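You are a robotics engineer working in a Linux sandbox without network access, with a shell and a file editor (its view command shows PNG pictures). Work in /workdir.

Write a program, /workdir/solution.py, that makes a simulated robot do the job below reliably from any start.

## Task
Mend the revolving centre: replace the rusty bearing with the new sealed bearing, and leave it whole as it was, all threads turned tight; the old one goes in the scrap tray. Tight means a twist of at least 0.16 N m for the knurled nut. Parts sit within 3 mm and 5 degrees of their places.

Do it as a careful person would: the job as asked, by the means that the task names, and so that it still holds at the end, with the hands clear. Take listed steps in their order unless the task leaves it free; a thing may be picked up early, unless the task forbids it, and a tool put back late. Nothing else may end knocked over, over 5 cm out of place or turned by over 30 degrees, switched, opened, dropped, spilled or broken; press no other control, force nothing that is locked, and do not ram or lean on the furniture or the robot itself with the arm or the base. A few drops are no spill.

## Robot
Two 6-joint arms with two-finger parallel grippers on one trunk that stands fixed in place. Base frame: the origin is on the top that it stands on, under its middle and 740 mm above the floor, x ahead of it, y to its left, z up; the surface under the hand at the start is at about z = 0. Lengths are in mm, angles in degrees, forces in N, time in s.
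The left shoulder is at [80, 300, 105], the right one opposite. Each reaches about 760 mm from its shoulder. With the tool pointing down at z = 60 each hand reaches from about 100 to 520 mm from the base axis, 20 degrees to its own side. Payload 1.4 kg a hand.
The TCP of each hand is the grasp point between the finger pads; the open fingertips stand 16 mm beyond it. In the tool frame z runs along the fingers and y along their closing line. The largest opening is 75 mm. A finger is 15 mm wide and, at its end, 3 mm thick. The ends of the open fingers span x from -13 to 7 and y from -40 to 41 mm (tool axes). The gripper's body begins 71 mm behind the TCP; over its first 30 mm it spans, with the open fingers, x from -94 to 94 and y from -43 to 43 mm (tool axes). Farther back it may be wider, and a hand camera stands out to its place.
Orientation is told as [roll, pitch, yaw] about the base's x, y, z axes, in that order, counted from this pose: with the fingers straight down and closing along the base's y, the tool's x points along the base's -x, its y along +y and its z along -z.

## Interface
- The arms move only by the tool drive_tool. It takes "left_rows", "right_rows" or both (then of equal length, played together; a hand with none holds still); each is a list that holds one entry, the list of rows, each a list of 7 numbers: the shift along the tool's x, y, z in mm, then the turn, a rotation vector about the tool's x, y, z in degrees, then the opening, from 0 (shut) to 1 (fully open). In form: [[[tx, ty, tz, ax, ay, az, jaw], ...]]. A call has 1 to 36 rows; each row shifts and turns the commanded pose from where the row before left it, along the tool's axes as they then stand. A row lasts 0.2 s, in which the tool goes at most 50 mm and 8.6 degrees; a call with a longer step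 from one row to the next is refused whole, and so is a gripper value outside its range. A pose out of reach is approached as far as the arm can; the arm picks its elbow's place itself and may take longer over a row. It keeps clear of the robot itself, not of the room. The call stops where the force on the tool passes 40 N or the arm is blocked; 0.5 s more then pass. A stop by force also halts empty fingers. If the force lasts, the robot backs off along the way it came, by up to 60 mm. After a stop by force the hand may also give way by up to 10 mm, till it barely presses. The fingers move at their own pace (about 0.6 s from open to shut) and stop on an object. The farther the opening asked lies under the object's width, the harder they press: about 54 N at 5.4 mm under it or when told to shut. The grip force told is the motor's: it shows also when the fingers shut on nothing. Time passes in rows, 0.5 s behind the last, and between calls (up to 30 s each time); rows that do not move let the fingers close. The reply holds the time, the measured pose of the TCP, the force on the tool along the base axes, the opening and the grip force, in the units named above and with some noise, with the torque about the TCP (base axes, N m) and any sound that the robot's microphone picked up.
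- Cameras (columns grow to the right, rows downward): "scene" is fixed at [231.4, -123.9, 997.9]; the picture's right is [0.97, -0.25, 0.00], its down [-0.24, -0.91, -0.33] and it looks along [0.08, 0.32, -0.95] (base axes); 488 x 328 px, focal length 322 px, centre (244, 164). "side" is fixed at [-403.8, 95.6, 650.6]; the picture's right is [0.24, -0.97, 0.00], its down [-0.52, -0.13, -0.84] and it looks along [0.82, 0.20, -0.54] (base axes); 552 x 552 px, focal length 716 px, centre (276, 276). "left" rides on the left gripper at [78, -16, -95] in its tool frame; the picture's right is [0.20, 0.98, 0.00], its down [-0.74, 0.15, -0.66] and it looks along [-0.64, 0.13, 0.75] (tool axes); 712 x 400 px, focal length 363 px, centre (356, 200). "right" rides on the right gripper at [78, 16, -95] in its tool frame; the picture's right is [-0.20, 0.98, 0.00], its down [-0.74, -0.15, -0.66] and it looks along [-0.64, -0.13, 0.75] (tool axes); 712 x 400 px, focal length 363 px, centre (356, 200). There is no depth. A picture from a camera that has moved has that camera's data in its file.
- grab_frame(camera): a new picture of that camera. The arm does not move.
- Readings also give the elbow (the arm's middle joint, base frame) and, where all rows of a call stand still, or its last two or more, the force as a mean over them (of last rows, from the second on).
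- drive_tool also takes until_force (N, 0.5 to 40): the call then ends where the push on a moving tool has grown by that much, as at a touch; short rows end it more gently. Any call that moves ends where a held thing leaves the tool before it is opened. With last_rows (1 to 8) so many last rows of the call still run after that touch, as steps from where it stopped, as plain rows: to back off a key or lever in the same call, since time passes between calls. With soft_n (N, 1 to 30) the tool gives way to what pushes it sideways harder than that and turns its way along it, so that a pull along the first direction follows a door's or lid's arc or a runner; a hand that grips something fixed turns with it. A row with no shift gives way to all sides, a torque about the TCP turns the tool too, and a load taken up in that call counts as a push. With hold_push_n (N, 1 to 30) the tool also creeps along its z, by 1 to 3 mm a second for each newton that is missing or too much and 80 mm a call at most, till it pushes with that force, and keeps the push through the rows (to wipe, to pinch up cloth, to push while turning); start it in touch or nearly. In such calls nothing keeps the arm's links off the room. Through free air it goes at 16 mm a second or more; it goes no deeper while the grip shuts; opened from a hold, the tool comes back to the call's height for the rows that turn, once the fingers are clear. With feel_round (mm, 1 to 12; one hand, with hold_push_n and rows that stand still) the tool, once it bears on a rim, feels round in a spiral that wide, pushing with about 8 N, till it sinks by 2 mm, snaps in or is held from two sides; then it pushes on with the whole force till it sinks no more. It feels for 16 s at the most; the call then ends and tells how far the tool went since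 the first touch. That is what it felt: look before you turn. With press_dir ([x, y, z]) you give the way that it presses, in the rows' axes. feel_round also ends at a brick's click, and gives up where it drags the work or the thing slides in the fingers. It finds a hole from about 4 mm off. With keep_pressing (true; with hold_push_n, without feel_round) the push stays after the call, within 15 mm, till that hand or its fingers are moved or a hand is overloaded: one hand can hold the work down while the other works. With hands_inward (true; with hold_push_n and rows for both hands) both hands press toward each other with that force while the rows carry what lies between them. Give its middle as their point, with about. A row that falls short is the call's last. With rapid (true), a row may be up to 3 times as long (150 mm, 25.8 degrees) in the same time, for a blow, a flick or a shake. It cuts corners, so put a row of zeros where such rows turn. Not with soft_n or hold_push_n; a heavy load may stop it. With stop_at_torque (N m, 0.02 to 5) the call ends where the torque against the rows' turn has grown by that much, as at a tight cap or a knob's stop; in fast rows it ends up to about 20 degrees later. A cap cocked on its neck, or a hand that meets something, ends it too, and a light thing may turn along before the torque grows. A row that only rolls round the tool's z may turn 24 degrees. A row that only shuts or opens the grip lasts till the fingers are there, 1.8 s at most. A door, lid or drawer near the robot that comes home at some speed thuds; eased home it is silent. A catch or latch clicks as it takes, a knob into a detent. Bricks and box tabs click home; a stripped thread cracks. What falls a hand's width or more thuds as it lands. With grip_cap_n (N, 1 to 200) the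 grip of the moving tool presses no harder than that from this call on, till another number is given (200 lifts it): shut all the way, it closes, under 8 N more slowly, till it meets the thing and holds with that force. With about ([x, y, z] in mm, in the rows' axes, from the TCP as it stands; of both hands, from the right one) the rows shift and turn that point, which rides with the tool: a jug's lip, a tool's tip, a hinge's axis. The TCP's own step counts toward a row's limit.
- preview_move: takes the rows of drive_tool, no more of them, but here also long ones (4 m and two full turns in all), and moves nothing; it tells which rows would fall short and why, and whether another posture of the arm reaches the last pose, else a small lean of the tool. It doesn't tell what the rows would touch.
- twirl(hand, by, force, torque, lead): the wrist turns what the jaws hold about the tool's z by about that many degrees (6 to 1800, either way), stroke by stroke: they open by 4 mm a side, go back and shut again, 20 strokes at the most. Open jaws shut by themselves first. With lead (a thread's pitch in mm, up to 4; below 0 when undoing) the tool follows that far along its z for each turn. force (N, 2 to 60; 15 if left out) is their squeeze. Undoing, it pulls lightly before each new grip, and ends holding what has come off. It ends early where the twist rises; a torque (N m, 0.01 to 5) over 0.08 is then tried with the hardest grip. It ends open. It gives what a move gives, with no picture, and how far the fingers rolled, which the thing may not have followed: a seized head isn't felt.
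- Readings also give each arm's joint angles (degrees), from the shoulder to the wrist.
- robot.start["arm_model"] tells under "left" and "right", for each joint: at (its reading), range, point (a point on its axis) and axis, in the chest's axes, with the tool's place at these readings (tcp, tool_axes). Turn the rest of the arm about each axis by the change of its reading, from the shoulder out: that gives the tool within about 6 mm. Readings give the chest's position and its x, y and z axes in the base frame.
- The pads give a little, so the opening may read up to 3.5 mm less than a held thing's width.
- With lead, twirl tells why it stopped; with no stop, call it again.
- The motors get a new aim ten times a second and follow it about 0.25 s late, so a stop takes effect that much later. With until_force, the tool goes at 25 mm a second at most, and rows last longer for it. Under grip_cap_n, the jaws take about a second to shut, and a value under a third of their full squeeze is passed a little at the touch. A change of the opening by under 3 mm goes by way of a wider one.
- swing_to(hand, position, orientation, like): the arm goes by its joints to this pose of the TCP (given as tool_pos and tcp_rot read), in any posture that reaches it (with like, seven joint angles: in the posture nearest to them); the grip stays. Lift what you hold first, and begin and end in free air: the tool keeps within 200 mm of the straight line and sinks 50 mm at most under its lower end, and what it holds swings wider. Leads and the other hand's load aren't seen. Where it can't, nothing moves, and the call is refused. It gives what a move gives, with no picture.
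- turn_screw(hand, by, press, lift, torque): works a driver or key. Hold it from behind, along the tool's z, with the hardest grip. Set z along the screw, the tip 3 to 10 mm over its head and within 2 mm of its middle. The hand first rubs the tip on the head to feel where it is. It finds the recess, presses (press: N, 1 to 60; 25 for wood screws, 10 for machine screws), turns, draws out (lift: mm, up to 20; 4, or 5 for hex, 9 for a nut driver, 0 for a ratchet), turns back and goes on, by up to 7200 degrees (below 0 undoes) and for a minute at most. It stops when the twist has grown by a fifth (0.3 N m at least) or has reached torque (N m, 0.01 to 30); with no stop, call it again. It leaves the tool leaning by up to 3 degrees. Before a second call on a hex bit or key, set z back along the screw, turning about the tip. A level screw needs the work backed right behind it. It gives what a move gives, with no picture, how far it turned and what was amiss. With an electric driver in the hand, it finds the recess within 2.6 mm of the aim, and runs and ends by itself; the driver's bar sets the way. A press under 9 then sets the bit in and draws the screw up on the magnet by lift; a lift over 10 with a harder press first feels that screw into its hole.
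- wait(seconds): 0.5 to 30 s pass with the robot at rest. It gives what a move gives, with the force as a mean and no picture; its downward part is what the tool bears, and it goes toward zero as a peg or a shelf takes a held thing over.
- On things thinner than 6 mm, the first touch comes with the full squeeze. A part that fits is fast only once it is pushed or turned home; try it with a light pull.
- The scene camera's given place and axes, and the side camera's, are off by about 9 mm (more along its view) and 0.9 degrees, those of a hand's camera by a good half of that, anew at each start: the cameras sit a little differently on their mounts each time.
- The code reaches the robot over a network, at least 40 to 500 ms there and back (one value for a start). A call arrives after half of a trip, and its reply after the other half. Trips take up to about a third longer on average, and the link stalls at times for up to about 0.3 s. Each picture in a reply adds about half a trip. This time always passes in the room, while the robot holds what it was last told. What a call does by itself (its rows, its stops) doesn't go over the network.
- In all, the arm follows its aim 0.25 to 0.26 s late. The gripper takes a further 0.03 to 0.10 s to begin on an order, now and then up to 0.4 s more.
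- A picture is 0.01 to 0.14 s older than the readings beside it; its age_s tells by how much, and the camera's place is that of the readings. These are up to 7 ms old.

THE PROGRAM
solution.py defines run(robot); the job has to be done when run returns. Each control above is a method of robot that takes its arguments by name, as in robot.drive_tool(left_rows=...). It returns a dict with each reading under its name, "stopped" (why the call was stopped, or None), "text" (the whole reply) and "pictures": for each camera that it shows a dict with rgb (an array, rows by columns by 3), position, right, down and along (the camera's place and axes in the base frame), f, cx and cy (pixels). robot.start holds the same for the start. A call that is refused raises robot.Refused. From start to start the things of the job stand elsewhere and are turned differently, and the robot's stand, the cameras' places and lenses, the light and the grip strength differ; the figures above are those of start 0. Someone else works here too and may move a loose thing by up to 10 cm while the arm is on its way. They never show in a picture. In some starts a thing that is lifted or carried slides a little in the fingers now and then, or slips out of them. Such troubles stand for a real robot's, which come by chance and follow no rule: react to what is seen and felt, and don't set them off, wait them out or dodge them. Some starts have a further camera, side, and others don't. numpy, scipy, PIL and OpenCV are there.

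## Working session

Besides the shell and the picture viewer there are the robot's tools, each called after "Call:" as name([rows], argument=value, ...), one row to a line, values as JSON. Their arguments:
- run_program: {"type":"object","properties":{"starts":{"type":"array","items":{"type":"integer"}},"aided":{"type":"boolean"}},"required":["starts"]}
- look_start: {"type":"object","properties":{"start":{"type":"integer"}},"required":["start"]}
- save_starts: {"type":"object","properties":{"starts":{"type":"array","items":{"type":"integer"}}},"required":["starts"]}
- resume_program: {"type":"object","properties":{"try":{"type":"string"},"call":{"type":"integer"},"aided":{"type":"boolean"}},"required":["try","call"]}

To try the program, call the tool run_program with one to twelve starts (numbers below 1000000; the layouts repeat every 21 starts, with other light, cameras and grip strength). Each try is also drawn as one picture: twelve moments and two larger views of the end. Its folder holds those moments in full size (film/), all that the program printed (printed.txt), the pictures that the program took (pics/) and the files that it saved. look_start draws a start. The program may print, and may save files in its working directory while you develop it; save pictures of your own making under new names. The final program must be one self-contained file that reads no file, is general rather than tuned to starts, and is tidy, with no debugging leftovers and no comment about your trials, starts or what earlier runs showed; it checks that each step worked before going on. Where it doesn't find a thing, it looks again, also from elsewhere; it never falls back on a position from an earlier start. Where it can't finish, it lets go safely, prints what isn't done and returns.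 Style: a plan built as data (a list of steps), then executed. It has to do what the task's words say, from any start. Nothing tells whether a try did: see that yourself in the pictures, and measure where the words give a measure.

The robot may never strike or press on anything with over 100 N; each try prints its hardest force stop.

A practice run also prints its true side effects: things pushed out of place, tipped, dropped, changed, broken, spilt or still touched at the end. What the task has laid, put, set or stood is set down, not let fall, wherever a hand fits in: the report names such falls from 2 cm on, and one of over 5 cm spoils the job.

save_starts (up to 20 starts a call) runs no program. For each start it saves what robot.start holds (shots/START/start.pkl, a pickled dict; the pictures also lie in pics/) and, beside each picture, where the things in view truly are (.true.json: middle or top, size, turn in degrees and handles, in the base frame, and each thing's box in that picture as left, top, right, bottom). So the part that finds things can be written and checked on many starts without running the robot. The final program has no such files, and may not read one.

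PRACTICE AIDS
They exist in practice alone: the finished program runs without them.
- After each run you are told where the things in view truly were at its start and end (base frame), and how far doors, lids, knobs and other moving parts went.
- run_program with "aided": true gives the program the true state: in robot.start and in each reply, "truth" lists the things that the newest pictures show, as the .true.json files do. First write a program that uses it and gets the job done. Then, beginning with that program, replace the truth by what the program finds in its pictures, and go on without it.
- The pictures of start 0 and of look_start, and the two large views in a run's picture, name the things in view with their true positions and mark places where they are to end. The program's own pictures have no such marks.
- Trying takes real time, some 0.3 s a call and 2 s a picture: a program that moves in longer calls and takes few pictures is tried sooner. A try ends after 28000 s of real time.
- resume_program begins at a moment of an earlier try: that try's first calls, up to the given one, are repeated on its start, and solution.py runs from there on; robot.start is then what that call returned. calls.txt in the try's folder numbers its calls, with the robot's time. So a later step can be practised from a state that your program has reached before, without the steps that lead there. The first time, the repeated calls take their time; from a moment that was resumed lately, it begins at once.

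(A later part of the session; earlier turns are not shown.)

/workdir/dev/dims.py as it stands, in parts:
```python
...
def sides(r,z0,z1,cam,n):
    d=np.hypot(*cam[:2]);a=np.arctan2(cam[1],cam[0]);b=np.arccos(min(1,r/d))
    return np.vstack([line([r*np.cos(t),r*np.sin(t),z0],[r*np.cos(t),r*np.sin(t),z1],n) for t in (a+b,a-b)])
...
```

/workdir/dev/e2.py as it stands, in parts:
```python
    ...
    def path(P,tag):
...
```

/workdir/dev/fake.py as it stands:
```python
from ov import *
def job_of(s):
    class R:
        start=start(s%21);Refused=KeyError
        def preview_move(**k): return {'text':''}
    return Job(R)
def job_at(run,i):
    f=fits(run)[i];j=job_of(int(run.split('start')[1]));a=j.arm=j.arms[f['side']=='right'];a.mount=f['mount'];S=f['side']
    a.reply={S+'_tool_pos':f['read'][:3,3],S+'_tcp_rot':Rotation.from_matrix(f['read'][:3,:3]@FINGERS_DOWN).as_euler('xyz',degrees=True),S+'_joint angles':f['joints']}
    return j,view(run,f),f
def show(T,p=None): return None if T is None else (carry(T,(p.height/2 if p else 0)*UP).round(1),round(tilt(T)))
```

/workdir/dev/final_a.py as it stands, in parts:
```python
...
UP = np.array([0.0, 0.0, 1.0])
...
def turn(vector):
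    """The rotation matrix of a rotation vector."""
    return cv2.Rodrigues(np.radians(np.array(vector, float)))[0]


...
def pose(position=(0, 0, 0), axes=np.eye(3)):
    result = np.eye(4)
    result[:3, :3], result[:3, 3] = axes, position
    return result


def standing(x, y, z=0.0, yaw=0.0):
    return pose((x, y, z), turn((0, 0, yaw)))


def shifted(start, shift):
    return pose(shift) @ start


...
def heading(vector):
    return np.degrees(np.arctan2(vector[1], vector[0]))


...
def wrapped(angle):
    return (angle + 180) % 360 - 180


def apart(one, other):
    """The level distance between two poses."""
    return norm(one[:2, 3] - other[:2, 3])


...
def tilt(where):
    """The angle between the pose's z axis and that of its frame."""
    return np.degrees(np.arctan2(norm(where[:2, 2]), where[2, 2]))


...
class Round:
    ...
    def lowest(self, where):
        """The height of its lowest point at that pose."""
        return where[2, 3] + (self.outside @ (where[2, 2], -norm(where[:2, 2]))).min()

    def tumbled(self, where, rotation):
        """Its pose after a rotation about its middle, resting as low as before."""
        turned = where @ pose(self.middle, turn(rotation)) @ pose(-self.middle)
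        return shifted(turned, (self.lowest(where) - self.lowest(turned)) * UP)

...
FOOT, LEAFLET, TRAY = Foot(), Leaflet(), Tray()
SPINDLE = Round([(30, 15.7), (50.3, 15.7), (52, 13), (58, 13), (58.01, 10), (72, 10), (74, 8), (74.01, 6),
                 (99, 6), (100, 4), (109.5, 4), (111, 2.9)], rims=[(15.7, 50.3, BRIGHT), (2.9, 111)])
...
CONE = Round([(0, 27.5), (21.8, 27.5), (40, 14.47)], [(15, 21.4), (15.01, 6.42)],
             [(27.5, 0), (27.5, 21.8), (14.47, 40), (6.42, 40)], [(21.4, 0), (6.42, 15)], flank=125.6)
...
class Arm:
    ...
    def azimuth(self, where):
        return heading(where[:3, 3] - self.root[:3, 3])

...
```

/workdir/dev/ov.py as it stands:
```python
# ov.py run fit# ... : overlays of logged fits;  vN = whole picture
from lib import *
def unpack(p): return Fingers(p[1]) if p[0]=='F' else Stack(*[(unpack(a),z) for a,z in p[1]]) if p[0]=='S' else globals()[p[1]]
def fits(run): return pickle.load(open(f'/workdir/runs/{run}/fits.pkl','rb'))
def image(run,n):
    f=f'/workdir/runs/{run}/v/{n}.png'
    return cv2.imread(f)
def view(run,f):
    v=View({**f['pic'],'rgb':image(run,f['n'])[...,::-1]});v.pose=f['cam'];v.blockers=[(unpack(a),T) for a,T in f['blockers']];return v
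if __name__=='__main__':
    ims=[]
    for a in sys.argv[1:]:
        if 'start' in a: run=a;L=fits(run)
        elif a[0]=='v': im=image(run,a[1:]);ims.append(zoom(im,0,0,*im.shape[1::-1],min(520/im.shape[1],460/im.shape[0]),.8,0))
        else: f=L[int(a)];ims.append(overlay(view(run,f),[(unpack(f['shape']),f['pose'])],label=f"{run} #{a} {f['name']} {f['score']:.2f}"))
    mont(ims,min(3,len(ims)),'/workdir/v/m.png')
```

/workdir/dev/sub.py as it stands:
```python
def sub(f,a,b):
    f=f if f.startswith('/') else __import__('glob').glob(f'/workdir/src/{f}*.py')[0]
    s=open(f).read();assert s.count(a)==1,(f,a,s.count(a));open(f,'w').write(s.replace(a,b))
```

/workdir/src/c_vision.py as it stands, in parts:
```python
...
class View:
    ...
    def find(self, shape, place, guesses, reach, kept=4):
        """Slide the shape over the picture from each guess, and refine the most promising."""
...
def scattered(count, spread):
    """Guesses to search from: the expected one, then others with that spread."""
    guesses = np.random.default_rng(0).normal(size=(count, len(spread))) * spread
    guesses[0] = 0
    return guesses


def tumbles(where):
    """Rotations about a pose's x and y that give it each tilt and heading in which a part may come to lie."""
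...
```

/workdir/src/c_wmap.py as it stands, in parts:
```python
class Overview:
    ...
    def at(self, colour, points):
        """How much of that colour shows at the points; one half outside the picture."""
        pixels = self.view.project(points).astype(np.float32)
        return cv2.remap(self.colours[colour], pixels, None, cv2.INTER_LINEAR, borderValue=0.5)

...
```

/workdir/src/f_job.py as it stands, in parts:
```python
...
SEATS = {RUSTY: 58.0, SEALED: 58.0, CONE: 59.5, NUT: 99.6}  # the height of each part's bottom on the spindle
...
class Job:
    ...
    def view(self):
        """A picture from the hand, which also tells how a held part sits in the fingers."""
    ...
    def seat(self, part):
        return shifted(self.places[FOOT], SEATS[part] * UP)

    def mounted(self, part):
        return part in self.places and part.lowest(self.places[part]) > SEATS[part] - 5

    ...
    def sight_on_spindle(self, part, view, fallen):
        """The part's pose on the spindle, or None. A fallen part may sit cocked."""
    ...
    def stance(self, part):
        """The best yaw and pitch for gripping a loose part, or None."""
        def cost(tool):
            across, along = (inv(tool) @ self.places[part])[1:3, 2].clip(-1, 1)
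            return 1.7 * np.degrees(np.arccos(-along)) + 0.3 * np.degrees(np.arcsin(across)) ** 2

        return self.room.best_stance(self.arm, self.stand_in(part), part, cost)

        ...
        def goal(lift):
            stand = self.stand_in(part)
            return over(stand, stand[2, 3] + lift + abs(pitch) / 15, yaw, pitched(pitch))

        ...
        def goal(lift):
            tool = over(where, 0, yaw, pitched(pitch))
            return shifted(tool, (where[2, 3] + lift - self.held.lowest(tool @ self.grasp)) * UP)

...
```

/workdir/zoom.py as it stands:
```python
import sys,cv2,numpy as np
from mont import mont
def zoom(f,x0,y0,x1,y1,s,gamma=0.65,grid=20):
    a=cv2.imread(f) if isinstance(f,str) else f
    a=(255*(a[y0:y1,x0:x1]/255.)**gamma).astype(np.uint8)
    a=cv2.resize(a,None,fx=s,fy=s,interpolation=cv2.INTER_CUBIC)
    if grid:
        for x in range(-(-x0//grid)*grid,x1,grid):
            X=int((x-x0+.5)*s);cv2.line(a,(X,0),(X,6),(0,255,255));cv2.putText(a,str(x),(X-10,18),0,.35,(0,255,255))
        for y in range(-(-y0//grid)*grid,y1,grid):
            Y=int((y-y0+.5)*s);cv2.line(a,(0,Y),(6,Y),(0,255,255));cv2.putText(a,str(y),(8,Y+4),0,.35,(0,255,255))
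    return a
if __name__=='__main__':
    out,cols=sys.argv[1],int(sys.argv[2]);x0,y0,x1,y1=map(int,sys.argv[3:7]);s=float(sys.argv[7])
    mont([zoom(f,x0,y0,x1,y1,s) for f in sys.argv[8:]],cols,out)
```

View /workdir/v/m.png

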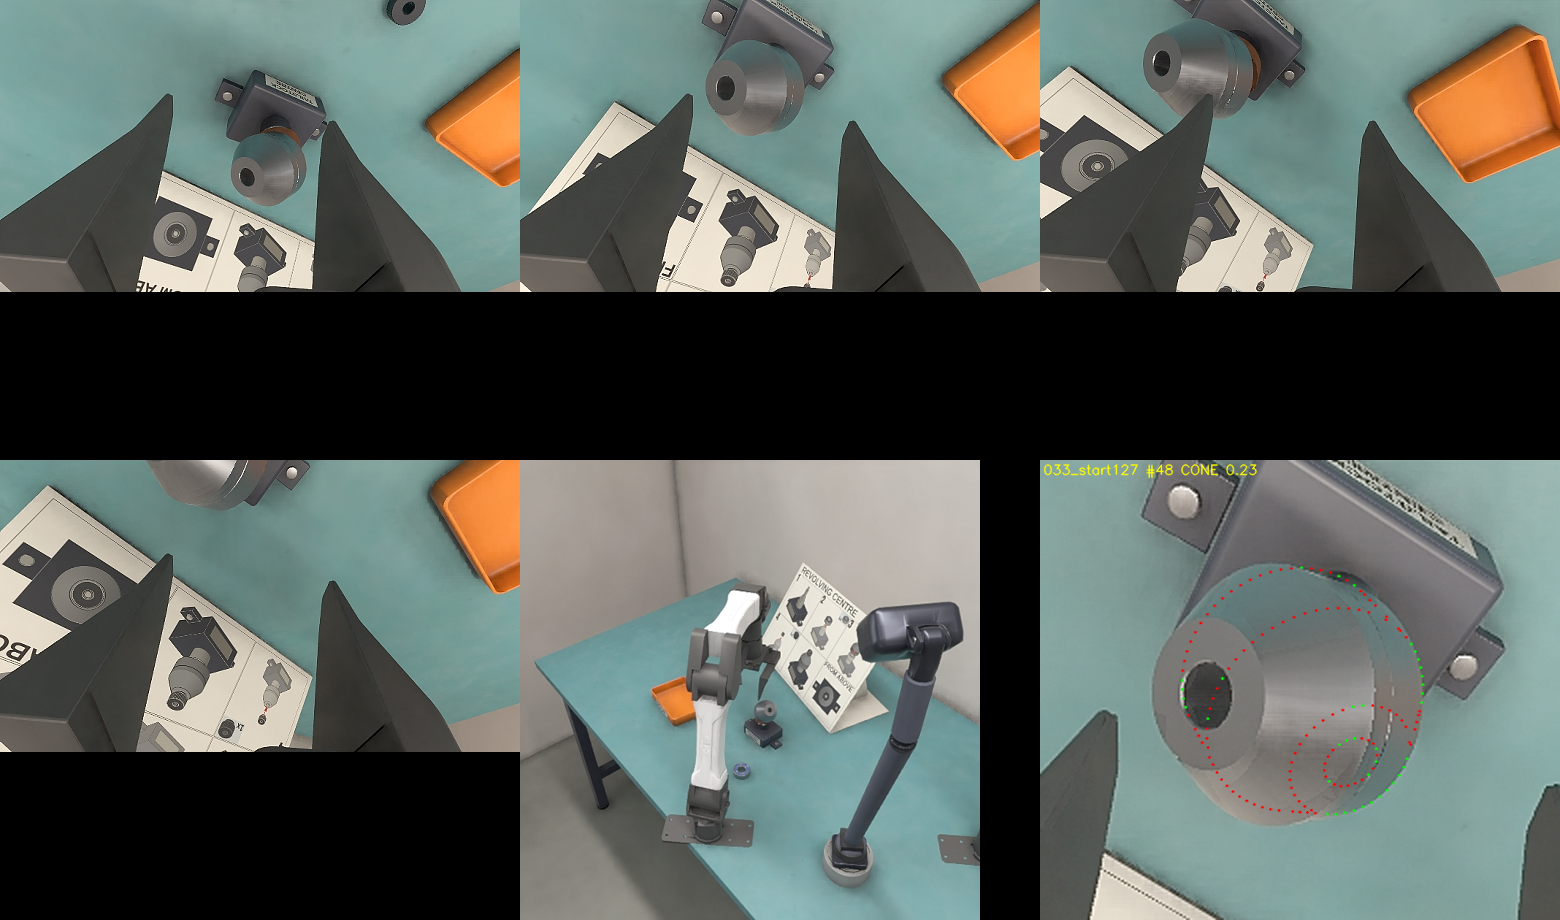

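```bash
cd /workdir && for d in runs/0{16,17,18,19,20,21,22,23,24,25,27,28,31,33}_start*; do [ -f $d/printed.txt ] && grep -B1 -E "^  c[0-9]+ .*held thing left" $d/printed.txt | grep -E "held thing left" | sed -E "s/^ +/$(basename $d) /; s/\{.*row ([0-9]+).*/row \1/; s/ +/ /g" | cut -c1-150; [ -f $d/printed.txt ] && grep -E "^Setback.*held thing left" $d/printed.txt | cut -c1-45; done; grep -c "best_stance None" runs/033_start127/printed.txt
```

```text
016_start14 c197 t513 l rise<take 11 [336.4 9.4 101.7] [ -0.8 -4.5 -46.3] F [ 0.2 -0.6 2.3] Tz -0.01 w 0.2 1.1 row 10
Setback in 'fit the sealed bearing': stopped 
016_start9 c163 t458 l ease<take 33 [214.9 301.4 103.2] [0.9 1.5 0.8] F [ 0.8 -0.7 1.3] Tz -0.04 w 11.8 30.6 row 15
016_start9 c176 t493 l travel<look_at 17 [188.7 458.6 152.8] [ 1.4 1.1 51.1] F [1.3 2.2 1.3] Tz -0.02 w 13.8 0.1 row 14
Setback in 'put the rusty bearing in the scra
Setback in 'put the rusty bearing in the scra
017_start11 c162 t481 l travel<look_at 17 [147.1 412.7 156.1] [ 1.4 -3. 50.6] F [-0.1 1.4 0.8] Tz 0.02 w 0.0 0.1 row 17
017_start11 c213 t605 l rise<take 12 [170.7 191.1 152.3] [ 1.7 -1.1 -118.6] F [-0.5 0.8 -0.3] Tz 0.0 w 0.0 0.0 row 12
Setback in 'put the rusty bearing in the scra
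Setback in 'fit the sealed bearing': stopped 
017_start15 c160 t448 l ease<take 33 [288.3 115.5 115. ] [ -2.7 -4.4 -39.2] F [1.3 0.5 3.8] Tz 0.09 w 11.6 33.6 row 21
Setback in 'put the rusty bearing in the scra
018_start11 c3 t606 l 12 [170.2 191.1 154.6] [ 1.9 -1.2 -118.6] F [ 0.4 0.5 -0.3] Tz 0.0 w 24.3 0.0 row 12
019_start11 c3 t604 l 12 [171.6 190.1 93.3] [ 1.7 -1. -118.5] F [-0.2 0.1 0.5] Tz 0.02 w 21.0 0.0 row 9
024_start6 c160 t443 l ease<pick_up 33 [266.2 301.4 149.5] [ 1.2 -0.6 0.4] F [ 0.7 -0.4 0.6] Tz -0.01 w 23.8 0.0 row 33
Setback in 'put the rusty bearing in the scra
025_start23 c198 t583 l rise<pick_up 11 [179.1 138.1 148.4] [ -0.6 4.1 -53.6] F [ 0.5 -0.1 -0.1] Tz 0.02 w 33.5 0.1 row 11
025_start23 c227 t683 l rise<pick_up 11 [259.1 24.4 104.3] [ 0.2 -38.1 -54.4] F [ 0.1 -0.7 1.6] Tz 0.0 w 37.1 0.1 row 10
025_start23 c723 t1768 l rise<pick_up 10 [357.6 150.2 141.2] [-0.1 -1. -6.6] F [ 1.1 -0.5 1.7] Tz -0.03 w 35.7 0.0 row 10
025_start23 c786 t1924 l travel<look_at 14 [368.3 146. 148.4] [ -3.1 -37.5 -85.1] F [ 0.9 -1.6 -0.7] Tz -0.02 w 31.0 0.0 row 1
Setback in 'dev _tip': stopped in row 11 (lef
Setback in 'dev _tip': stopped in row 10 (lef
Setback in 'put the cone head back': stopped 
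Setback in 'put the cone head back': stopped 
025_start29 c281 t694 l rise<pick_up 12 [364.9 366.6 103.8] [ 0.8 -0.1 12. ] F [ 1.4 -0.1 1.4] Tz -0.01 w 23.4 0.0 row 11
Setback in 'fit the sealed bearing': stopped 
027_start42 c565 t1305 l rise<pick_up 10 [227.3 238.2 114.6] [ -4.5 -21.4 72.8] F [ 0.6 -0.1 0.8] Tz 0.01 w 34.7 0.1 row 9
Setback in 'put the cone head back': stopped 
027_start43 c207 t516 l rise<pick_up 12 [219.9 134.3 120.9] [ 6.6 13.1 -60.5] F [-0.3 0.4 0. ] Tz 0.01 w 36.7 0.0 row 11
027_start43 c323 t738 l rise<pick_up 10 [147.3 156.6 145.1] [ 15.3 7.3 -77.8] F [-0.9 1.1 0. ] Tz 0.02 w 37.1 0.0 row 10
027_start43 c510 t1112 l set_down<park 8 [228.1 173.8 63.7] [ 5. 33.2 -62.6] F [-0.2 -0.3 0.4] Tz -0.01 w 36.8 0.1 row 8
Setback in 'dev _tip': stopped in row 11 (lef
Setback in 'put the cone head back': stopped 
Setback in 'put the cone head back': stopped 
027_start44 c197 t498 l rise<pick_up 1 [342.8 160.3 153.7] [ -0.1 -1.3 -15.9] F [ 0. -0.9 -0.8] Tz -0.02 w 24.1 0.0 row 1
Setback in 'dev _put': stopped in row 1 (left
027_start49 c385 t915 l rise<pick_up 10 [190.4 255.8 146.8] [ 21.7 11.5 -70.8] F [-0.5 0.3 0.8] Tz 0.03 w 36.7 0.1 row 10
Setback in 'put the cone head back': stopped 
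027_start51 c164 t445 l ease<pick_up 33 [216.1 301.8 102.3] [1.2 1.1 0.5] F [ 1. -0.3 1. ] Tz 0.0 w 23.8 0.2 row 13
027_start51 c433 t1062 l set_down<park 7 [210.8 147.8 83. ] [ 0.7 24.1 -45.1] F [-0.2 -1.1 0.5] Tz 0.03 w 34.0 0.2 row 7
Setback in 'put the rusty bearing in the scra
Setback in 'put the cone head back': stopped 
027_start52 c224 t585 l rise<pick_up 12 [334.6 233.9 142. ] [ 1.6 0.8 -3.4] F [ 0.1 0.4 -0.5] Tz -0.05 w 23.7 0.1 row 12
Setback in 'fit the sealed bearing': stopped 
028_start74 c276 t601 l rise<pick_up 12 [170.6 190.5 137.5] [ 1.4 -1.4 -104.1] F [-0.3 -0.6 0.9] Tz -0.01 w 20.8 0.1 row 12
Setback in 'fit the sealed bearing': stopped 
028_start75 c163 t472 l ease<pick_up 33 [215.8 300.6 126.6] [ 0.4 2.4 -0.3] F [ 1. -1. 1.8] Tz 0.01 w 24.5 0.1 row 25
Setback in 'put the rusty bearing in the scra
028_start77 c258 t636 l rise<pick_up 12 [219.2 311.3 84.6] [ -3.9 -23.7 -34.5] F [-0.2 0. 0.8] Tz -0.02 w 21.7 0.0 row 9
028_start77 c315 t793 l rise<pick_up 12 [225.5 1.8 110.6] [ -0.8 -0.5 -61. ] F [ 0.4 -0.5 0.9] Tz 0.04 w 23.7 0.1 row 12
Setback in 'fit the sealed bearing': stopped 
Setback in 'fit the sealed bearing': stopped 
031_start119 c175 t466 l travel<look_at 16 [240.9 420.2 151.6] [ 0. 3.3 34. ] F [2.4 0.3 2. ] Tz -0.06 w 21.3 0.1 row 15
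Setback in 'put the rusty bearing in the scra
033_start125 c134 t436 l travel<look_at 8 [228.3 66.7 155.4] [ -0.7 -3.9 -53.5] F [ 0.3 -1.5 1.2] Tz 0.01 w 36.4 0.0 row 8
033_start125 c193 t585 l rise<pick_up 2 [146.2 -17.9 146.7] [ -0.8 -2.3 -73.9] F [ 0.1 -0.7 -0.1] Tz 0.01 w 37.0 0.1 row 2
Setback in 'lift the cone head off and lay it
Setback in 'lift the cone head off and lay it
033_start127 c145 t458 l travel<look_at 9 [311.5 190.3 148.4] [ -1.2 0.3 -24.2] F [-0.5 1.1 -0.9] Tz 0.07 w 42.5 0.1 row 6
Setback in 'lift the cone head off and lay it
033_start131 c277 t727 l rise<pick_up 12 [166.4 29.6 98.6] [ 0.4 -1.6 -68.6] F [ 0.2 -2.2 0.7] Tz -0.01 w 0.0 42.6 row 10
Setback in 'put the nut on its thread': stopp
033_start132 c233 t622 l rise<pick_up 12 [197.2 162.9 121.2] [ 0.5 -1.1 -44.6] F [0.6 0.7 0.8] Tz 0.0 w 34.6 0.1 row 12
Setback in 'put the cone head back': stopped 
033_start133 c150 t452 l travel<look_at 20 [269.2 89. 146.3] [ -0.9 1.2 -45.7] F [ 0.5 -0.3 0.1] Tz 0.03 w 18.9 0.0 row 1
Setback in 'lift the cone head off and lay it
0
```

```bash
cd /workdir/dev && cat lib.py | head -40; cat > d30.py <<'E'
from fake import *
import time
j=job_of(127)
j.places[FOOT]=j.places[SPINDLE]=standing(362,201,0,51)
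for p in((800,778),(600,300),(540,300),(200,261),(338,231)):
  for a in j.arms:
    j.arm=a;j.places[CONE]=standing(*p)
    t=time.process_time();s=j.stance(CONE);print(p,a.side,round(apart(a.root,j.places[CONE])),s,round(time.process_time()-t,1),flush=True)
E
timeout 500 python3 d30.py
```

```text
import os;os.environ['OMP_NUM_THREADS']='1'
import sys,json,glob,pickle,time
sys.path[:0]=['/workdir']
for _f in sorted(glob.glob('/workdir/src/*.py')): exec(compile(open(_f).read(),_f,'exec'))
from zoom import zoom,mont
np.set_printoptions(precision=2,suppress=True,linewidth=200)
def pic(f):
    j=json.load(open(f[:-4]+'.json'));j['rgb']=cv2.imread(f)[...,::-1].copy();return j
def start(s): return pickle.load(open(f'/workdir/shots/{s}/start.pkl','rb'))
def truth(s): return {t['name']:t for t in json.load(open(f'/workdir/shots/{s}/pics/000_scene.true.json'))['things']}
def overlay(v,items,w=260,h=230,s=2.,label=None):
    pts=[]
    for shape,T in items:
        e=v.visible(shape,T,[b for b in v.blockers if b[0] is not shape]);uv,n=v.drawn(e,T);k=v.within(uv)
        if k.sum()==0: continue
        d,g=v.nearest_edges(uv[k],n[k],e[k,6],1.5);pts+=list(zip(uv[k],(abs(d)<.8)&(g>1.2)))
    uv=np.array([p[0] for p in pts]) if pts else v.centre[None];c=(uv.min(0)+uv.max(0))/2;W,H=v.size;w=min(w,W);h=min(h,H)
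    x0,y0=int(np.clip(c[0]-w/2,0,W-w)),int(np.clip(c[1]-h/2,0,H-h));a=zoom(v.rgb[...,::-1],x0,y0,x0+w,y0+h,s,grid=0)
    for q,ok in pts: cv2.circle(a,tuple(int(z*8) for z in (q-[x0,y0]+.5)*s-.5),6,(0,255,0) if ok else (0,0,255),-1,cv2.LINE_AA,3)
    if label: cv2.putText(a,str(label),(3,14),0,.45,(0,255,255),1,cv2.LINE_AA)
    return a
def bundle(obs,D,build,fixed=(),reaches=(3,3,2,2,1.5,1.5,1.5),sig=3):
    """obs: dicts with view, place, guess, key; build(D,key)->shape. Refines the sizes D with all poses."""
    names=[k for k in D if k not in fixed];D0=dict(D)
    for reach in reaches:
        H=np.eye(len(names))/sig**2;b=-np.array([D[k]-D0[k] for k in names])/sig**2;sc=[]
        for o in obs:
            v,place=o['view'],o['place'];shape=build(D,o.get('key'))
            f=v.refine(shape,place,o['guess'],(reach,reach));g=o['guess']=f.guess;T=f.pose;o['fit']=f;sc.append(f.score)
            eye=inv(T)[:3,3];all_=shape.edges(eye);e=v.visible(shape,T,v.blockers);e=e[v.within(v.drawn(e,T)[0])]
            uv,n=v.drawn(e,T);d,s=v.nearest_edges(uv,n,e[:,6],reach)
            w=2*s**2/(s**2+9)/(1+(d/reach*3)**2)
            A=np.einsum('ni,nik->nk',n,v.motion(e[:,:3],place,g));B=[]
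            from scipy.spatial import cKDTree
            for k in names:
                e2=build({**D,k:D[k]+1e-3},o.get('key')).edges(eye);dist,i=cKDTree(e2).query(e)
                B.append(((v.pixels(carry(T,e2[i,:3]))-uv)*n).sum(1)/1e-3*(dist<.1))
            B=np.array(B).T;K=inv(A.T@(w[:,None]*A)+np.eye(len(g)));C=B.T@(w[:,None]*A)
            H+=B.T@(w[:,None]*B)-C@K@C.T;b+=B.T@(w*d)-C@K@(A.T@(w*d)-g)
        for k,x in zip(names,np.linalg.solve(H,b)): D[k]+=x
(800, 778) left 881 None 41.3
(800, 778) right 1308 None 40.2
(600, 300) left 540 (np.float64(-110.0), 0) 13.7
(600, 300) right 807 None 42.4
(540, 300) left 480 (np.float64(-60.0), 0) 7.1
(540, 300) right 768 None 62.8
(200, 261) left 145 (np.float64(-15.566317824856815), 0) 0.2
(200, 261) right 578 (np.float64(75.98778999522483), 0) 40.6
(338, 231) left 286 None 12.8
(338, 231) right 599 None 77.9
```

```bash
cd /workdir
for d in runs/0[23]*_start*; do n=$(grep -c "the part isn't found" $d/printed.txt); [ $n -gt 0 ] && echo $d $n $(grep -c '^Done' $d/printed.txt) $(grep -c '^Not done' $d/printed.txt) $(grep '^cpu' $d/printed.txt); done; cat dev/odd.py dev/layout.py | cut -c1-220; ls dev; grep -l sight_on_spindle dev/*.py
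```

```text
runs/033_start127 5 3 1 cpu 9757 views 195

# ---- dev: lay parts down oddly with the gripper, forget them, and go on with the job
def _tip(job,part,want):
    def cost(tool):
        across,along=(inv(tool)@job.places[part])[1:3,2].clip(-1,1)
        return 1.7*abs(np.degrees(np.arccos(-along))-(want-39))+0.3*np.degrees(np.arcsin(across))**2
    if job.held is not part:
        job.stance=lambda p: job.room.best_stance(job.arm,job.stand_in(p),p,cost)
        try: job.pick_up(part)
        finally: del job.stance
    orig=job.room.best_stance
    job.room.best_stance=lambda arm,where,but,c: orig(arm,where,but,lambda tool:1.7*abs(tilt(tool@job.grasp)-want))
    try: job.park()
    except Setback:
        if job.held: raise
    finally: del job.room.best_stance
def _put(job,part,thing,x,y,z=0):
    job.take(part)
    if thing is TRAY: job.locate_tray()
    base=job.worker.root if thing is None else job.places[thing]
    spots=[base@standing(x,y*s,z) for s in(1,-1)]+[base@standing(-x,y*s,z) for s in(1,-1)]
    spot=min(spots,key=lambda w:apart(w,job.places[FOOT] if thing is None else job.worker.root))
    job.set_down(spot)
def _forget(job,*parts):
    job.rise()
    for p in parts: job.places.pop(p,None);job.fallen.add(p)
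ODD={0:(_tip,CONE,80),1:(_tip,CONE,80),2:(_put,SEALED,FOOT,0,65),4:(_tip,CONE,78),9:(_tip,CONE,80),11:(_put,CONE,FOOT,0,72),12:(_put,SEALED,FOOT,10,78),14:(_put,SEALED,FOOT,60,45)}
_run0=run
def run(robot):
    k=_layout(robot)
    if k in ODD:
        print('scenario',k)
        PLAN[4:4]=[(f'dev {s[0].__name__}',*s) for s in (ODD[k],(_forget,ODD[k][1]))]
        del PLAN[-3]
    _run0(robot)

LAYOUT={(397.3, 293.5, 114.6, 388.3, -219.5, 122.1): 0, (397.4, 294.6, 115.1, 387.3, -219.2, 121.8): 1, (397.7, 295.1, 120.3, 397.9, -294.3, 115.6): 2, (397.5, 293.9, 115.1, 387.7, -219.3, 122.8): 3, (397.5, 294.5, 129.1
def _layout(robot): return LAYOUT[min(LAYOUT,key=lambda p:norm(np.subtract(p,[*robot.start["left_tool_pos"],*robot.start["right_tool_pos"]])))]
common.py
d1.py
d10.py
d11.py
d12.py
d13.py
d14.py
d15.py
d16.py
d17.py
d18.py
d19.py
d2.py
d20.py
d21.py
d3.py
d30.py
d4.py
d5.py
d6.py
d7.py
d8.py
d9.py
dims.py
e1.py
e10.py
e11.py
e12.py
e2.py
e3.py
e4.py
e5.py
e6.py
e7.py
e8.py
e9.py
fake.py
final_a.py
hooks.py
ins.py
kin.py
l.sh
layout.py
lib.py
margins.py
model.py
moves.py
odd.py
ov.py
p.py
pull.py
slides.py
sub.py
sum.sh
tz.py
tz2.py
dev/d10.py
dev/final_a.py
```

```bash
cd /workdir/dev && cp -r ../src ../src_033 && cat > ed.py <<'E'
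from sub import sub
sub('c_vision','''def tumbles(where):
    """Rotations about a pose's x and y that give it each tilt and heading in which a part may come to lie."""
    rotations = []
    for slant, yaw in product((0, 25, 52, 90, 126, 180), range(0, 360, 15)):''','''def tumbles(where, slants):
    """Rotations about a pose's x and y that give it each of these tilts, toward all sides."""
    rotations = []
    for slant, yaw in product(slants, range(0, 360, 15)):''')
sub('d_','tumbles(expected) / 180','tumbles(expected, (0, 25, 52, 90, 126, 180)) / 180')
sub('d_','''    """The arm's joints, by the model that the robot gives."""
''','''    """The arm's joints, by the model that the robot gives."""
    REACH = 570.0
''')
sub('d_','''        joints = self.at.copy()
''','''        if norm(goal[:2, 3] - self.root) > self.REACH:
            return None
        joints = self.at.copy()
''')
sub('f_','''        """The part's pose on the spindle, or None. A fallen part may sit cocked."""
        def place(guess):
            level = inv(view.pose) @ self.places[FOOT] @ pose(z * UP + guess[:3] * (play, play, 20))
            return level @ part.tumbled(pose(), (*cocking * guess[3:], 0))

        z = part.lowest(self.places[part])
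        play, cocking, repeats = (2, 10, 6) if fallen else (0.4, 0, 1)
        heights = np.r_[z, np.arange(SEATS[part], SPINDLE.height + 1, 1.5).repeat(repeats)]
        guesses = scattered(len(heights), (0, 0, 0, 1, 1))
        guesses[:, 2] = (heights - z) / 20
        fit = view.find(part, place, guesses, int(5 * play), 3 + repeats)
''','''        """The part's pose on the spindle, or None. A fallen part may sit cocked or hang on the tip."""
        def place(guess):
            moved = shifted(expected, guess[:3] * (play, play, 20))
            return inv(view.pose) @ moved @ pose(axes=turn((*20 * fallen * guess[3:], 0)))

        z = self.places[part][2, 3]
        expected = self.places[part] if fallen else shifted(self.places[FOOT], z * UP)
        play, spacing, slants, kept = (3, 7, (0, 15, 30, 45), 20) if fallen else (0.4, 1.5, (0,), 4)
        guesses = [(0, 0, (height - z) / 20, *rotation / 20) for rotation in tumbles(expected, slants)
                   for height in np.arange(SEATS[part], SPINDLE.height + 1, spacing)]
        fit = view.find(part, place, np.vstack([np.zeros(5), guesses]), int(7 * play), kept)
''')
sub('f_','''        """The best yaw and pitch for gripping a loose part, or None."""
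        def cost(tool):
            across, along = (inv(tool) @ self.places[part])[1:3, 2].clip(-1, 1)
            return 1.7 * np.degrees(np.arccos(-along)) + 0.3 * np.degrees(np.arcsin(across)) ** 2

''','''        """The best yaw and pitch for gripping the part, or None."""
        def cost(tool):
            across, along = (inv(tool) @ where)[1:3, 2].clip(-1, 1)
            return 1.7 * np.degrees(np.arccos(-along)) + 0.3 * np.degrees(np.arcsin(across)) ** 2

        where = self.places[part]
        if self.mounted(part):
            lengthwise = wrapped(2 * (heading(where[:, 2]) - self.arm.azimuth(where))) / 2
            return self.arm.azimuth(where) + lengthwise * (tilt(where) > COCKED), 0
''')
sub('f_','''                    if self.mounted(part) or self.stance(part):''','''                    if self.stance(part):''')
sub('f_','''(stance := (self.arm.azimuth(where), 0) if mounted else self.stance(part))''','''(stance := self.stance(part))''')
sub('f_','''TIPPING = 44  # a part that is tilted less rights itself
''','''COCKED = 15  # a part that is tilted less counts as upright
TIPPING = 44  # a part that is tilted less rights itself on the table
''')
sub('f_','''tilt(self.places[part]) > TIPPING else''','''tilt(self.places[part]) > 2 * COCKED else''')
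sub('f_','''        if tilt(resting) > 15:''','''        if tilt(resting) > COCKED:''')
E
python3 ed.py && cat > d31.py <<'E'
from fake import *
import re
for d in sorted(glob.glob('/workdir/runs/0[23]*_start*')):
    run=os.path.basename(d)
    if int(run[:3])<24 or not os.path.exists(d+'/fits.pkl'): continue
    L=fits(run)
    for i,f in enumerate(L):
        if f['by'][0] in('sight_on_spindle','see') and f['name'] in('CONE','NUT','RUSTY','SEALED') and (f['score']<.5 or tilt(f['cam']@f['pose'])>1.5) and 'FOOT' in L[i-1]['name'] and L[i-1]['score']>.5:
            j,v,f=job_at(run,i);p=globals()[f['name']]
            j.places[FOOT]=v.pose@L[i-1]['pose'];j.places[p]=j.seat(p)
            sc=[];g=v.find
            v.find=lambda *a,**k:(r:=g(*a,**k),sc.append(r))[0]
            t=time.process_time();T=j.sight_on_spindle(p,v,True)
            print(run,i,f['name'],f['by'][2:3],'was %.2f'%f['score'],show(f['cam']@f['pose'],p),'now %.2f'%sc[0].score,show(v.pose@sc[0].pose,p),T is not None,round(time.process_time()-t,1),flush=True)
E
timeout 560 python3 d31.py | sed 's/array//g'
```

```text
024_start1 66 NUT ['pick_up'] was 0.05 (([362.7, 202.7, 112.6]), 0) now 0.30 (([352.2, 206.7,  94.9]), 50) False 0.6
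024_start2 66 CONE ['pick_up'] was 0.11 (([266. , 252. ,  85.5]), 0) now 0.26 (([257.9, 254.1,  92.4]), 33) False 1.2
024_start4 67 CONE ['pick_up'] was 0.09 (([264.3, 254.7,  80.4]), 0) now 0.29 (([283.7, 264.5, 126.8]), 46) False 1.1
024_start6 56 RUSTY ['scrap'] was 0.35 (([265.7, 301.1,  77.9]), 0) now 0.78 (([267.2, 301.2,  75.6]), 15) True 1.8
024_start6 58 RUSTY ['scrap'] was 0.33 (([265.4, 301.1,  77.7]), 0) now 0.80 (([267.1, 301.4,  75.4]), 15) True 1.7
024_start7 94 NUT ['pick_up'] was 0.11 (([363.1, 201.4, 105.4]), 0) now 0.42 (([359.7, 200.6,  98.5]), 9) False 0.5
025_start21 80 CONE ['locate'] was 0.14 (([289.6, 125.5,  94.1]), 0) now 0.38 (([280.1, 127.5,  85.4]), 22) False 1.0
025_start21 96 NUT ['locate'] was 0.52 (([289.7, 127.1,  95.8]), 18) now 0.54 (([290.8, 126.5,  94. ]), 18) False 0.6
025_start21 100 NUT ['locate'] was 0.29 (([286.7, 129.3, 105. ]), 7) now 0.51 (([290.3, 126.8,  94.4]), 17) False 0.6
025_start22 103 NUT ['locate'] was 0.32 (([360.4, 204.4,  99.7]), 19) now 0.46 (([361.4, 203.4,  97. ]), 19) False 0.6
025_start23 64 CONE ['locate'] was 0.22 (([266.4, 256.9,  78.3]), 11) now 0.25 (([255.9, 255.8,  90.8]), 34) False 1.1
025_start23 89 CONE ['locate'] was 0.30 (([266.8, 256.8,  70.8]), 15) now 0.41 (([255.5, 253. ,  91.8]), 28) False 1.1
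025_start23 105 CONE ['locate'] was 0.23 (([265.8, 250.3,  77.4]), 15) now 0.38 (([256.3, 252.9,  91.9]), 28) False 1.2
025_start23 174 CONE ['locate'] was 0.25 (([266.4, 257.8,  72.8]), 13) now 0.40 (([251.9, 254.9,  97.1]), 25) False 1.1
025_start23 181 CONE ['locate'] was 0.26 (([265.4, 258.4,  73.1]), 8) now 0.36 (([255.5, 254.1,  92.1]), 27) False 1.1
025_start25 61 CONE ['locate'] was 0.13 (([264.8, 254.2,  88.5]), 0) now 0.27 (([253.8, 253.3,  94.6]), 28) False 1.1
025_start25 84 CONE ['locate'] was 0.19 (([268.9, 249.2,  82.1]), 6) now 0.36 (([255.9, 253.3,  90.5]), 28) False 1.1
025_start25 93 CONE ['locate'] was 0.26 (([266.4, 257. ,  72.3]), 14) now 0.34 (([255.4, 252.4,  92.6]), 29) False 1.1
025_start25 102 CONE ['locate'] was 0.26 (([267. , 248.4,  67.3]), 11) now 0.36 (([255.8, 252. ,  90.9]), 28) False 1.1
025_start26 65 SEALED ['locate'] was 0.27 (([265.7, 199.3,  54.2]), 12) now 0.29 (([263. , 202.5,  63.6]), 23) False 1.8
025_start26 90 CONE ['locate'] was 0.10 (([264.9, 198. ,  85.9]), 0) now 0.34 (([259.2, 206.8,  83. ]), 28) False 1.1
025_start27 66 SEALED ['locate'] was 0.15 (([265.6, 300.9,  64.6]), 0) now 0.24 (([260.3, 300.1,  63.6]), 36) False 1.8
025_start27 83 SEALED ['locate'] was 0.17 (([264.3, 300.7,  64.6]), 0) now 0.25 (([257.9, 300.2,  65.7]), 37) False 1.8
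025_start28 89 NUT ['locate'] was 0.46 (([361.7, 202. ,  98. ]), 21) now 0.40 (([358.7, 200.9,  99.5]), 9) False 0.6
025_start28 92 NUT ['locate'] was 0.47 (([362.8, 202.1,  96.1]), 18) now 0.43 (([358.2, 201.7, 100.5]), 8) False 0.6
025_start28 95 NUT ['locate'] was 0.45 (([362.8, 202. ,  96.2]), 18) now 0.43 (([363.3, 202. ,  95.5]), 18) False 0.6
025_start28 98 NUT ['locate'] was 0.45 (([363.1, 202.1,  96.1]), 18) now 0.44 (([358.4, 201.4, 100.3]), 7) False 0.6
025_start29 106 NUT ['locate'] was 0.34 (([262.7, 248.2, 100.2]), 17) now 0.50 (([264.5, 249.3,  95.9]), 18) False 0.6
025_start30 66 SEALED ['locate'] was 0.19 (([215.8, 300.9,  56.7]), 3) now 0.27 (([214.8, 301.6,  58. ]), 12) False 1.8
025_start31 65 SEALED ['locate'] was 0.20 (([261.1, 306.5,  72.3]), 4) now 0.29 (([257.7, 300.3,  67.5]), 35) False 1.8
025_start31 69 SEALED ['locate'] was 0.18 (([270., 304.,  59.]), 6) now 0.25 (([257.2, 300.6,  69.5]), 36) False 1.8
025_start32 77 CONE ['locate'] was 0.31 (([273.5, 243. ,  61.9]), 13) now 0.34 (([256.5, 250.4,  92. ]), 33) False 1.1
027_start42 81 CONE ['locate'] was 0.28 (([290.3, 124. ,  72.5]), 7) now 0.39 (([282.2, 128.9,  79.5]), 14) False 1.1
027_start42 164 CONE ['locate'] was 0.32 (([287.3, 119.7,  76. ]), 24) now 0.38 (([281.3, 129.5,  82. ]), 17) False 1.1
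027_start42 194 CONE ['locate'] was 0.24 (([289. , 124.7,  74. ]), 5) now 0.35 (([284.2, 131.4,  88.8]), 30) False 1.1
027_start43 82 CONE ['locate'] was 0.24 (([361.3, 204.4,  81.1]), 16) now 0.34 (([351.9, 204.2,  83.8]), 16) False 1.1
027_start44 69 SEALED ['locate'] was 0.21 (([265. , 249.6,  62.8]), 18) now 0.26 (([257.7, 251. ,  72.2]), 47) False 1.8
027_start46 80 CONE ['locate'] was 0.28 (([266.5, 258. ,  69.9]), 15) now 0.40 (([253.7, 255.6,  95.6]), 32) False 1.1
027_start46 103 CONE ['locate'] was 0.27 (([266.7, 258.1,  69.5]), 15) now 0.37 (([251.7, 254.7,  98.3]), 33) False 1.1
027_start46 107 CONE ['locate'] was 0.25 (([267. , 258. ,  69.4]), 15) now 0.34 (([252.1, 254.8,  98.4]), 33) False 1.2
027_start46 141 CONE ['locate'] was 0.34 (([273.3, 249.1,  62. ]), 14) now 0.34 (([254.2, 254.9,  88.9]), 30) False 1.2
027_start46 164 CONE ['locate'] was 0.26 (([266.4, 258.5,  70.9]), 14) now 0.37 (([254.8, 255.3,  89.9]), 31) False 1.2
027_start47 66 SEALED ['locate'] was 0.23 (([267.3, 199.4,  51.9]), 8) now 0.22 (([259.7, 200.7,  64.5]), 36) False 1.9
027_start48 67 SEALED ['locate'] was 0.20 (([262.7, 300.6,  66.4]), 8) now 0.26 (([258.6, 299.9,  62.3]), 17) False 1.9
027_start48 77 SEALED ['locate'] was 0.20 (([264.9, 300.2,  66.5]), 17) now 0.28 (([258.3, 301.6,  67.2]), 31) False 1.9
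027_start48 106 CONE ['locate'] was 0.14 (([265.4, 302.1,  81.1]), 0) now 0.36 (([255.3, 298.7,  94.2]), 32) False 1.2
027_start49 80 CONE ['locate'] was 0.21 (([363. , 200.8,  79.6]), 14) now 0.32 (([356. , 200.3,  89.3]), 33) False 1.2
027_start49 96 CONE ['locate'] was 0.18 (([363.1, 202.1,  79.9]), 12) now 0.32 (([355.5, 202.6,  88.7]), 33) False 1.2
027_start51 84 CONE ['locate'] was 0.22 (([213.8, 299.2,  89.4]), 16) now 0.36 (([204.1, 297.8,  97.3]), 30) False 1.2
027_start51 120 CONE ['locate'] was 0.21 (([216.5, 300.8,  79.1]), 3) now 0.36 (([204.4, 297.2,  98.2]), 32) False 1.2
027_start52 81 CONE ['locate'] was 0.28 (([266.2, 297. ,  73.8]), 16) now 0.36 (([257.1, 297.5,  91. ]), 33) False 1.2
027_start53 79 CONE ['locate'] was 0.29 (([268.3, 252.6,  66.4]), 14) now 0.37 (([251.8, 247.7,  98.6]), 31) False 1.2
028_start63 83 CONE ['locate'] was 0.28 (([288.7, 121.2,  79.8]), 20) now 0.36 (([282.5, 128.5,  80.1]), 18) False 1.2
028_start64 80 CONE ['locate'] was 0.21 (([361. , 205.6,  80.1]), 14) now 0.33 (([356.5, 204.3,  82.9]), 28) False 1.2
028_start66 82 CONE ['locate'] was 0.13 (([263.7,  55.7,  93.5]), 0) now 0.31 (([257.4,  59. ,  84.2]), 28) False 1.2
028_start67 78 CONE ['locate'] was 0.26 (([266.5, 258. ,  70.4]), 15) now 0.34 (([254.4, 255.9,  91.3]), 29) False 1.2
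028_start67 82 CONE ['locate'] was 0.23 (([271.6, 249.8,  66.2]), 11) now 0.31 (([252. , 254.8,  96.4]), 33) False 1.1
028_start67 86 CONE ['locate'] was 0.20 (([262.6, 256.9,  81.1]), 14) now 0.29 (([251.7, 254.8,  97.4]), 32) False 1.1
028_start72 78 CONE ['locate'] was 0.27 (([219. , 296.1,  74.5]), 20) now 0.37 (([214.1, 293.9,  65.9]), 19) False 1.1
028_start74 81 CONE ['locate'] was 0.27 (([268.5, 252.1,  67.4]), 14) now 0.33 (([252.4, 248. ,  99.1]), 32) False 1.1
028_start74 88 CONE ['locate'] was 0.25 (([266.7, 253. ,  69.4]), 9) now 0.35 (([265.4, 242.8,  66.2]), 23) False 1.1
028_start76 62 SEALED ['locate'] was 0.13 (([294.4, 127.2,  66.3]), 0) now 0.26 (([287.7, 131. ,  67.5]), 32) False 1.8
028_start77 65 SEALED ['locate'] was 0.21 (([265.7, 250.7,  54.8]), 3) now 0.25 (([265.3, 250.7,  54.9]), 11) False 1.7
031_start112 96 NUT ['locate'] was 0.15 (([363.4, 201.6, 104.8]), 0) now 0.34 (([359.4, 201. ,  98.5]), 11) False 0.6
031_start115 62 SEALED ['locate'] was 0.16 (([264.9, 302.8,  63.6]), 0) now 0.27 (([258.5, 301.8,  67. ]), 36) False 1.7
031_start117 99 NUT ['locate'] was 0.23 (([215.3, 300.2, 104.6]), 0) now 0.38 (([217.8, 300.6,  91.8]), 15) False 0.6
031_start117 115 NUT ['let_go'] was 0.16 (([217.7, 304.5, 110.4]), 0) now 0.48 (([218.1, 303.5,  99.3]), 40) False 0.6
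031_start117 118 NUT ['locate'] was 0.12 (([215.1, 299.7, 104.4]), 0) now 0.43 (([218. , 300. ,  91.5]), 15) False 0.6
031_start117 124 NUT ['locate'] was 0.14 (([215.6, 300.1, 103.7]), 0) now 0.45 (([219.7, 300.4,  90.3]), 14) False 0.6
031_start117 130 NUT ['locate'] was 0.15 (([215.4, 300.1, 103.6]), 0) now 0.42 (([219.3, 300.4,  90.5]), 14) False 0.6
031_start117 136 NUT ['locate'] was 0.13 (([215.3, 300.1, 103.5]), 0) now 0.48 (([219.1, 300.3,  90.8]), 14) False 0.6
031_start119 57 RUSTY ['locate'] was 0.28 (([264.5, 251. ,  56.2]), 4) now 0.28 (([256.8, 252.8,  67.4]), 34) False 1.8
031_start122 74 CONE ['locate'] was 0.13 (([264.7, 301. ,  86.8]), 0) now 0.38 (([252.9, 295.3,  93. ]), 30) False 1.1
031_start123 76 CONE ['locate'] was 0.10 (([265. , 247.8,  86.1]), 0) now 0.35 (([252.3, 248.9,  97.5]), 32) False 1.1
033_start125 48 CONE ['locate'] was 0.25 (([264.1, 203.1,  77.7]), 17) now 0.37 (([253.1, 205. ,  97.4]), 31) False 1.1
033_start125 63 CONE ['locate'] was 0.28 (([264.4, 203.1,  77. ]), 17) now 0.37 (([251.5, 207. ,  97.1]), 26) False 1.1
033_start127 48 CONE ['locate'] was 0.23 (([360.2, 200.5,  90.8]), 24) now 0.87 (([347.8, 192. , 102.7]), 43) True 1.1
033_start127 73 CONE ['locate'] was 0.25 (([361.7, 198.7,  81. ]), 13) now 0.81 (([347.4, 190.7, 102.2]), 44) True 1.1
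033_start127 94 CONE ['locate'] was 0.25 (([358.9, 199.3,  92. ]), 21) now 0.82 (([347.5, 190.8, 102.4]), 44) True 1.1
033_start127 117 CONE ['locate'] was 0.26 (([359.3, 199.2,  91.4]), 21) now 0.86 (([347.6, 190.8, 102.4]), 44) True 1.1
033_start127 140 CONE ['locate'] was 0.25 (([360.5, 198.6,  88.6]), 25) now 0.84 (([347.1, 190.5, 102.2]), 44) True 1.1
033_start128 76 CONE ['locate'] was 0.16 (([265.2, 251.9,  81. ]), 0) now 0.33 (([257.6, 253.9,  87.1]), 32) False 1.1
```

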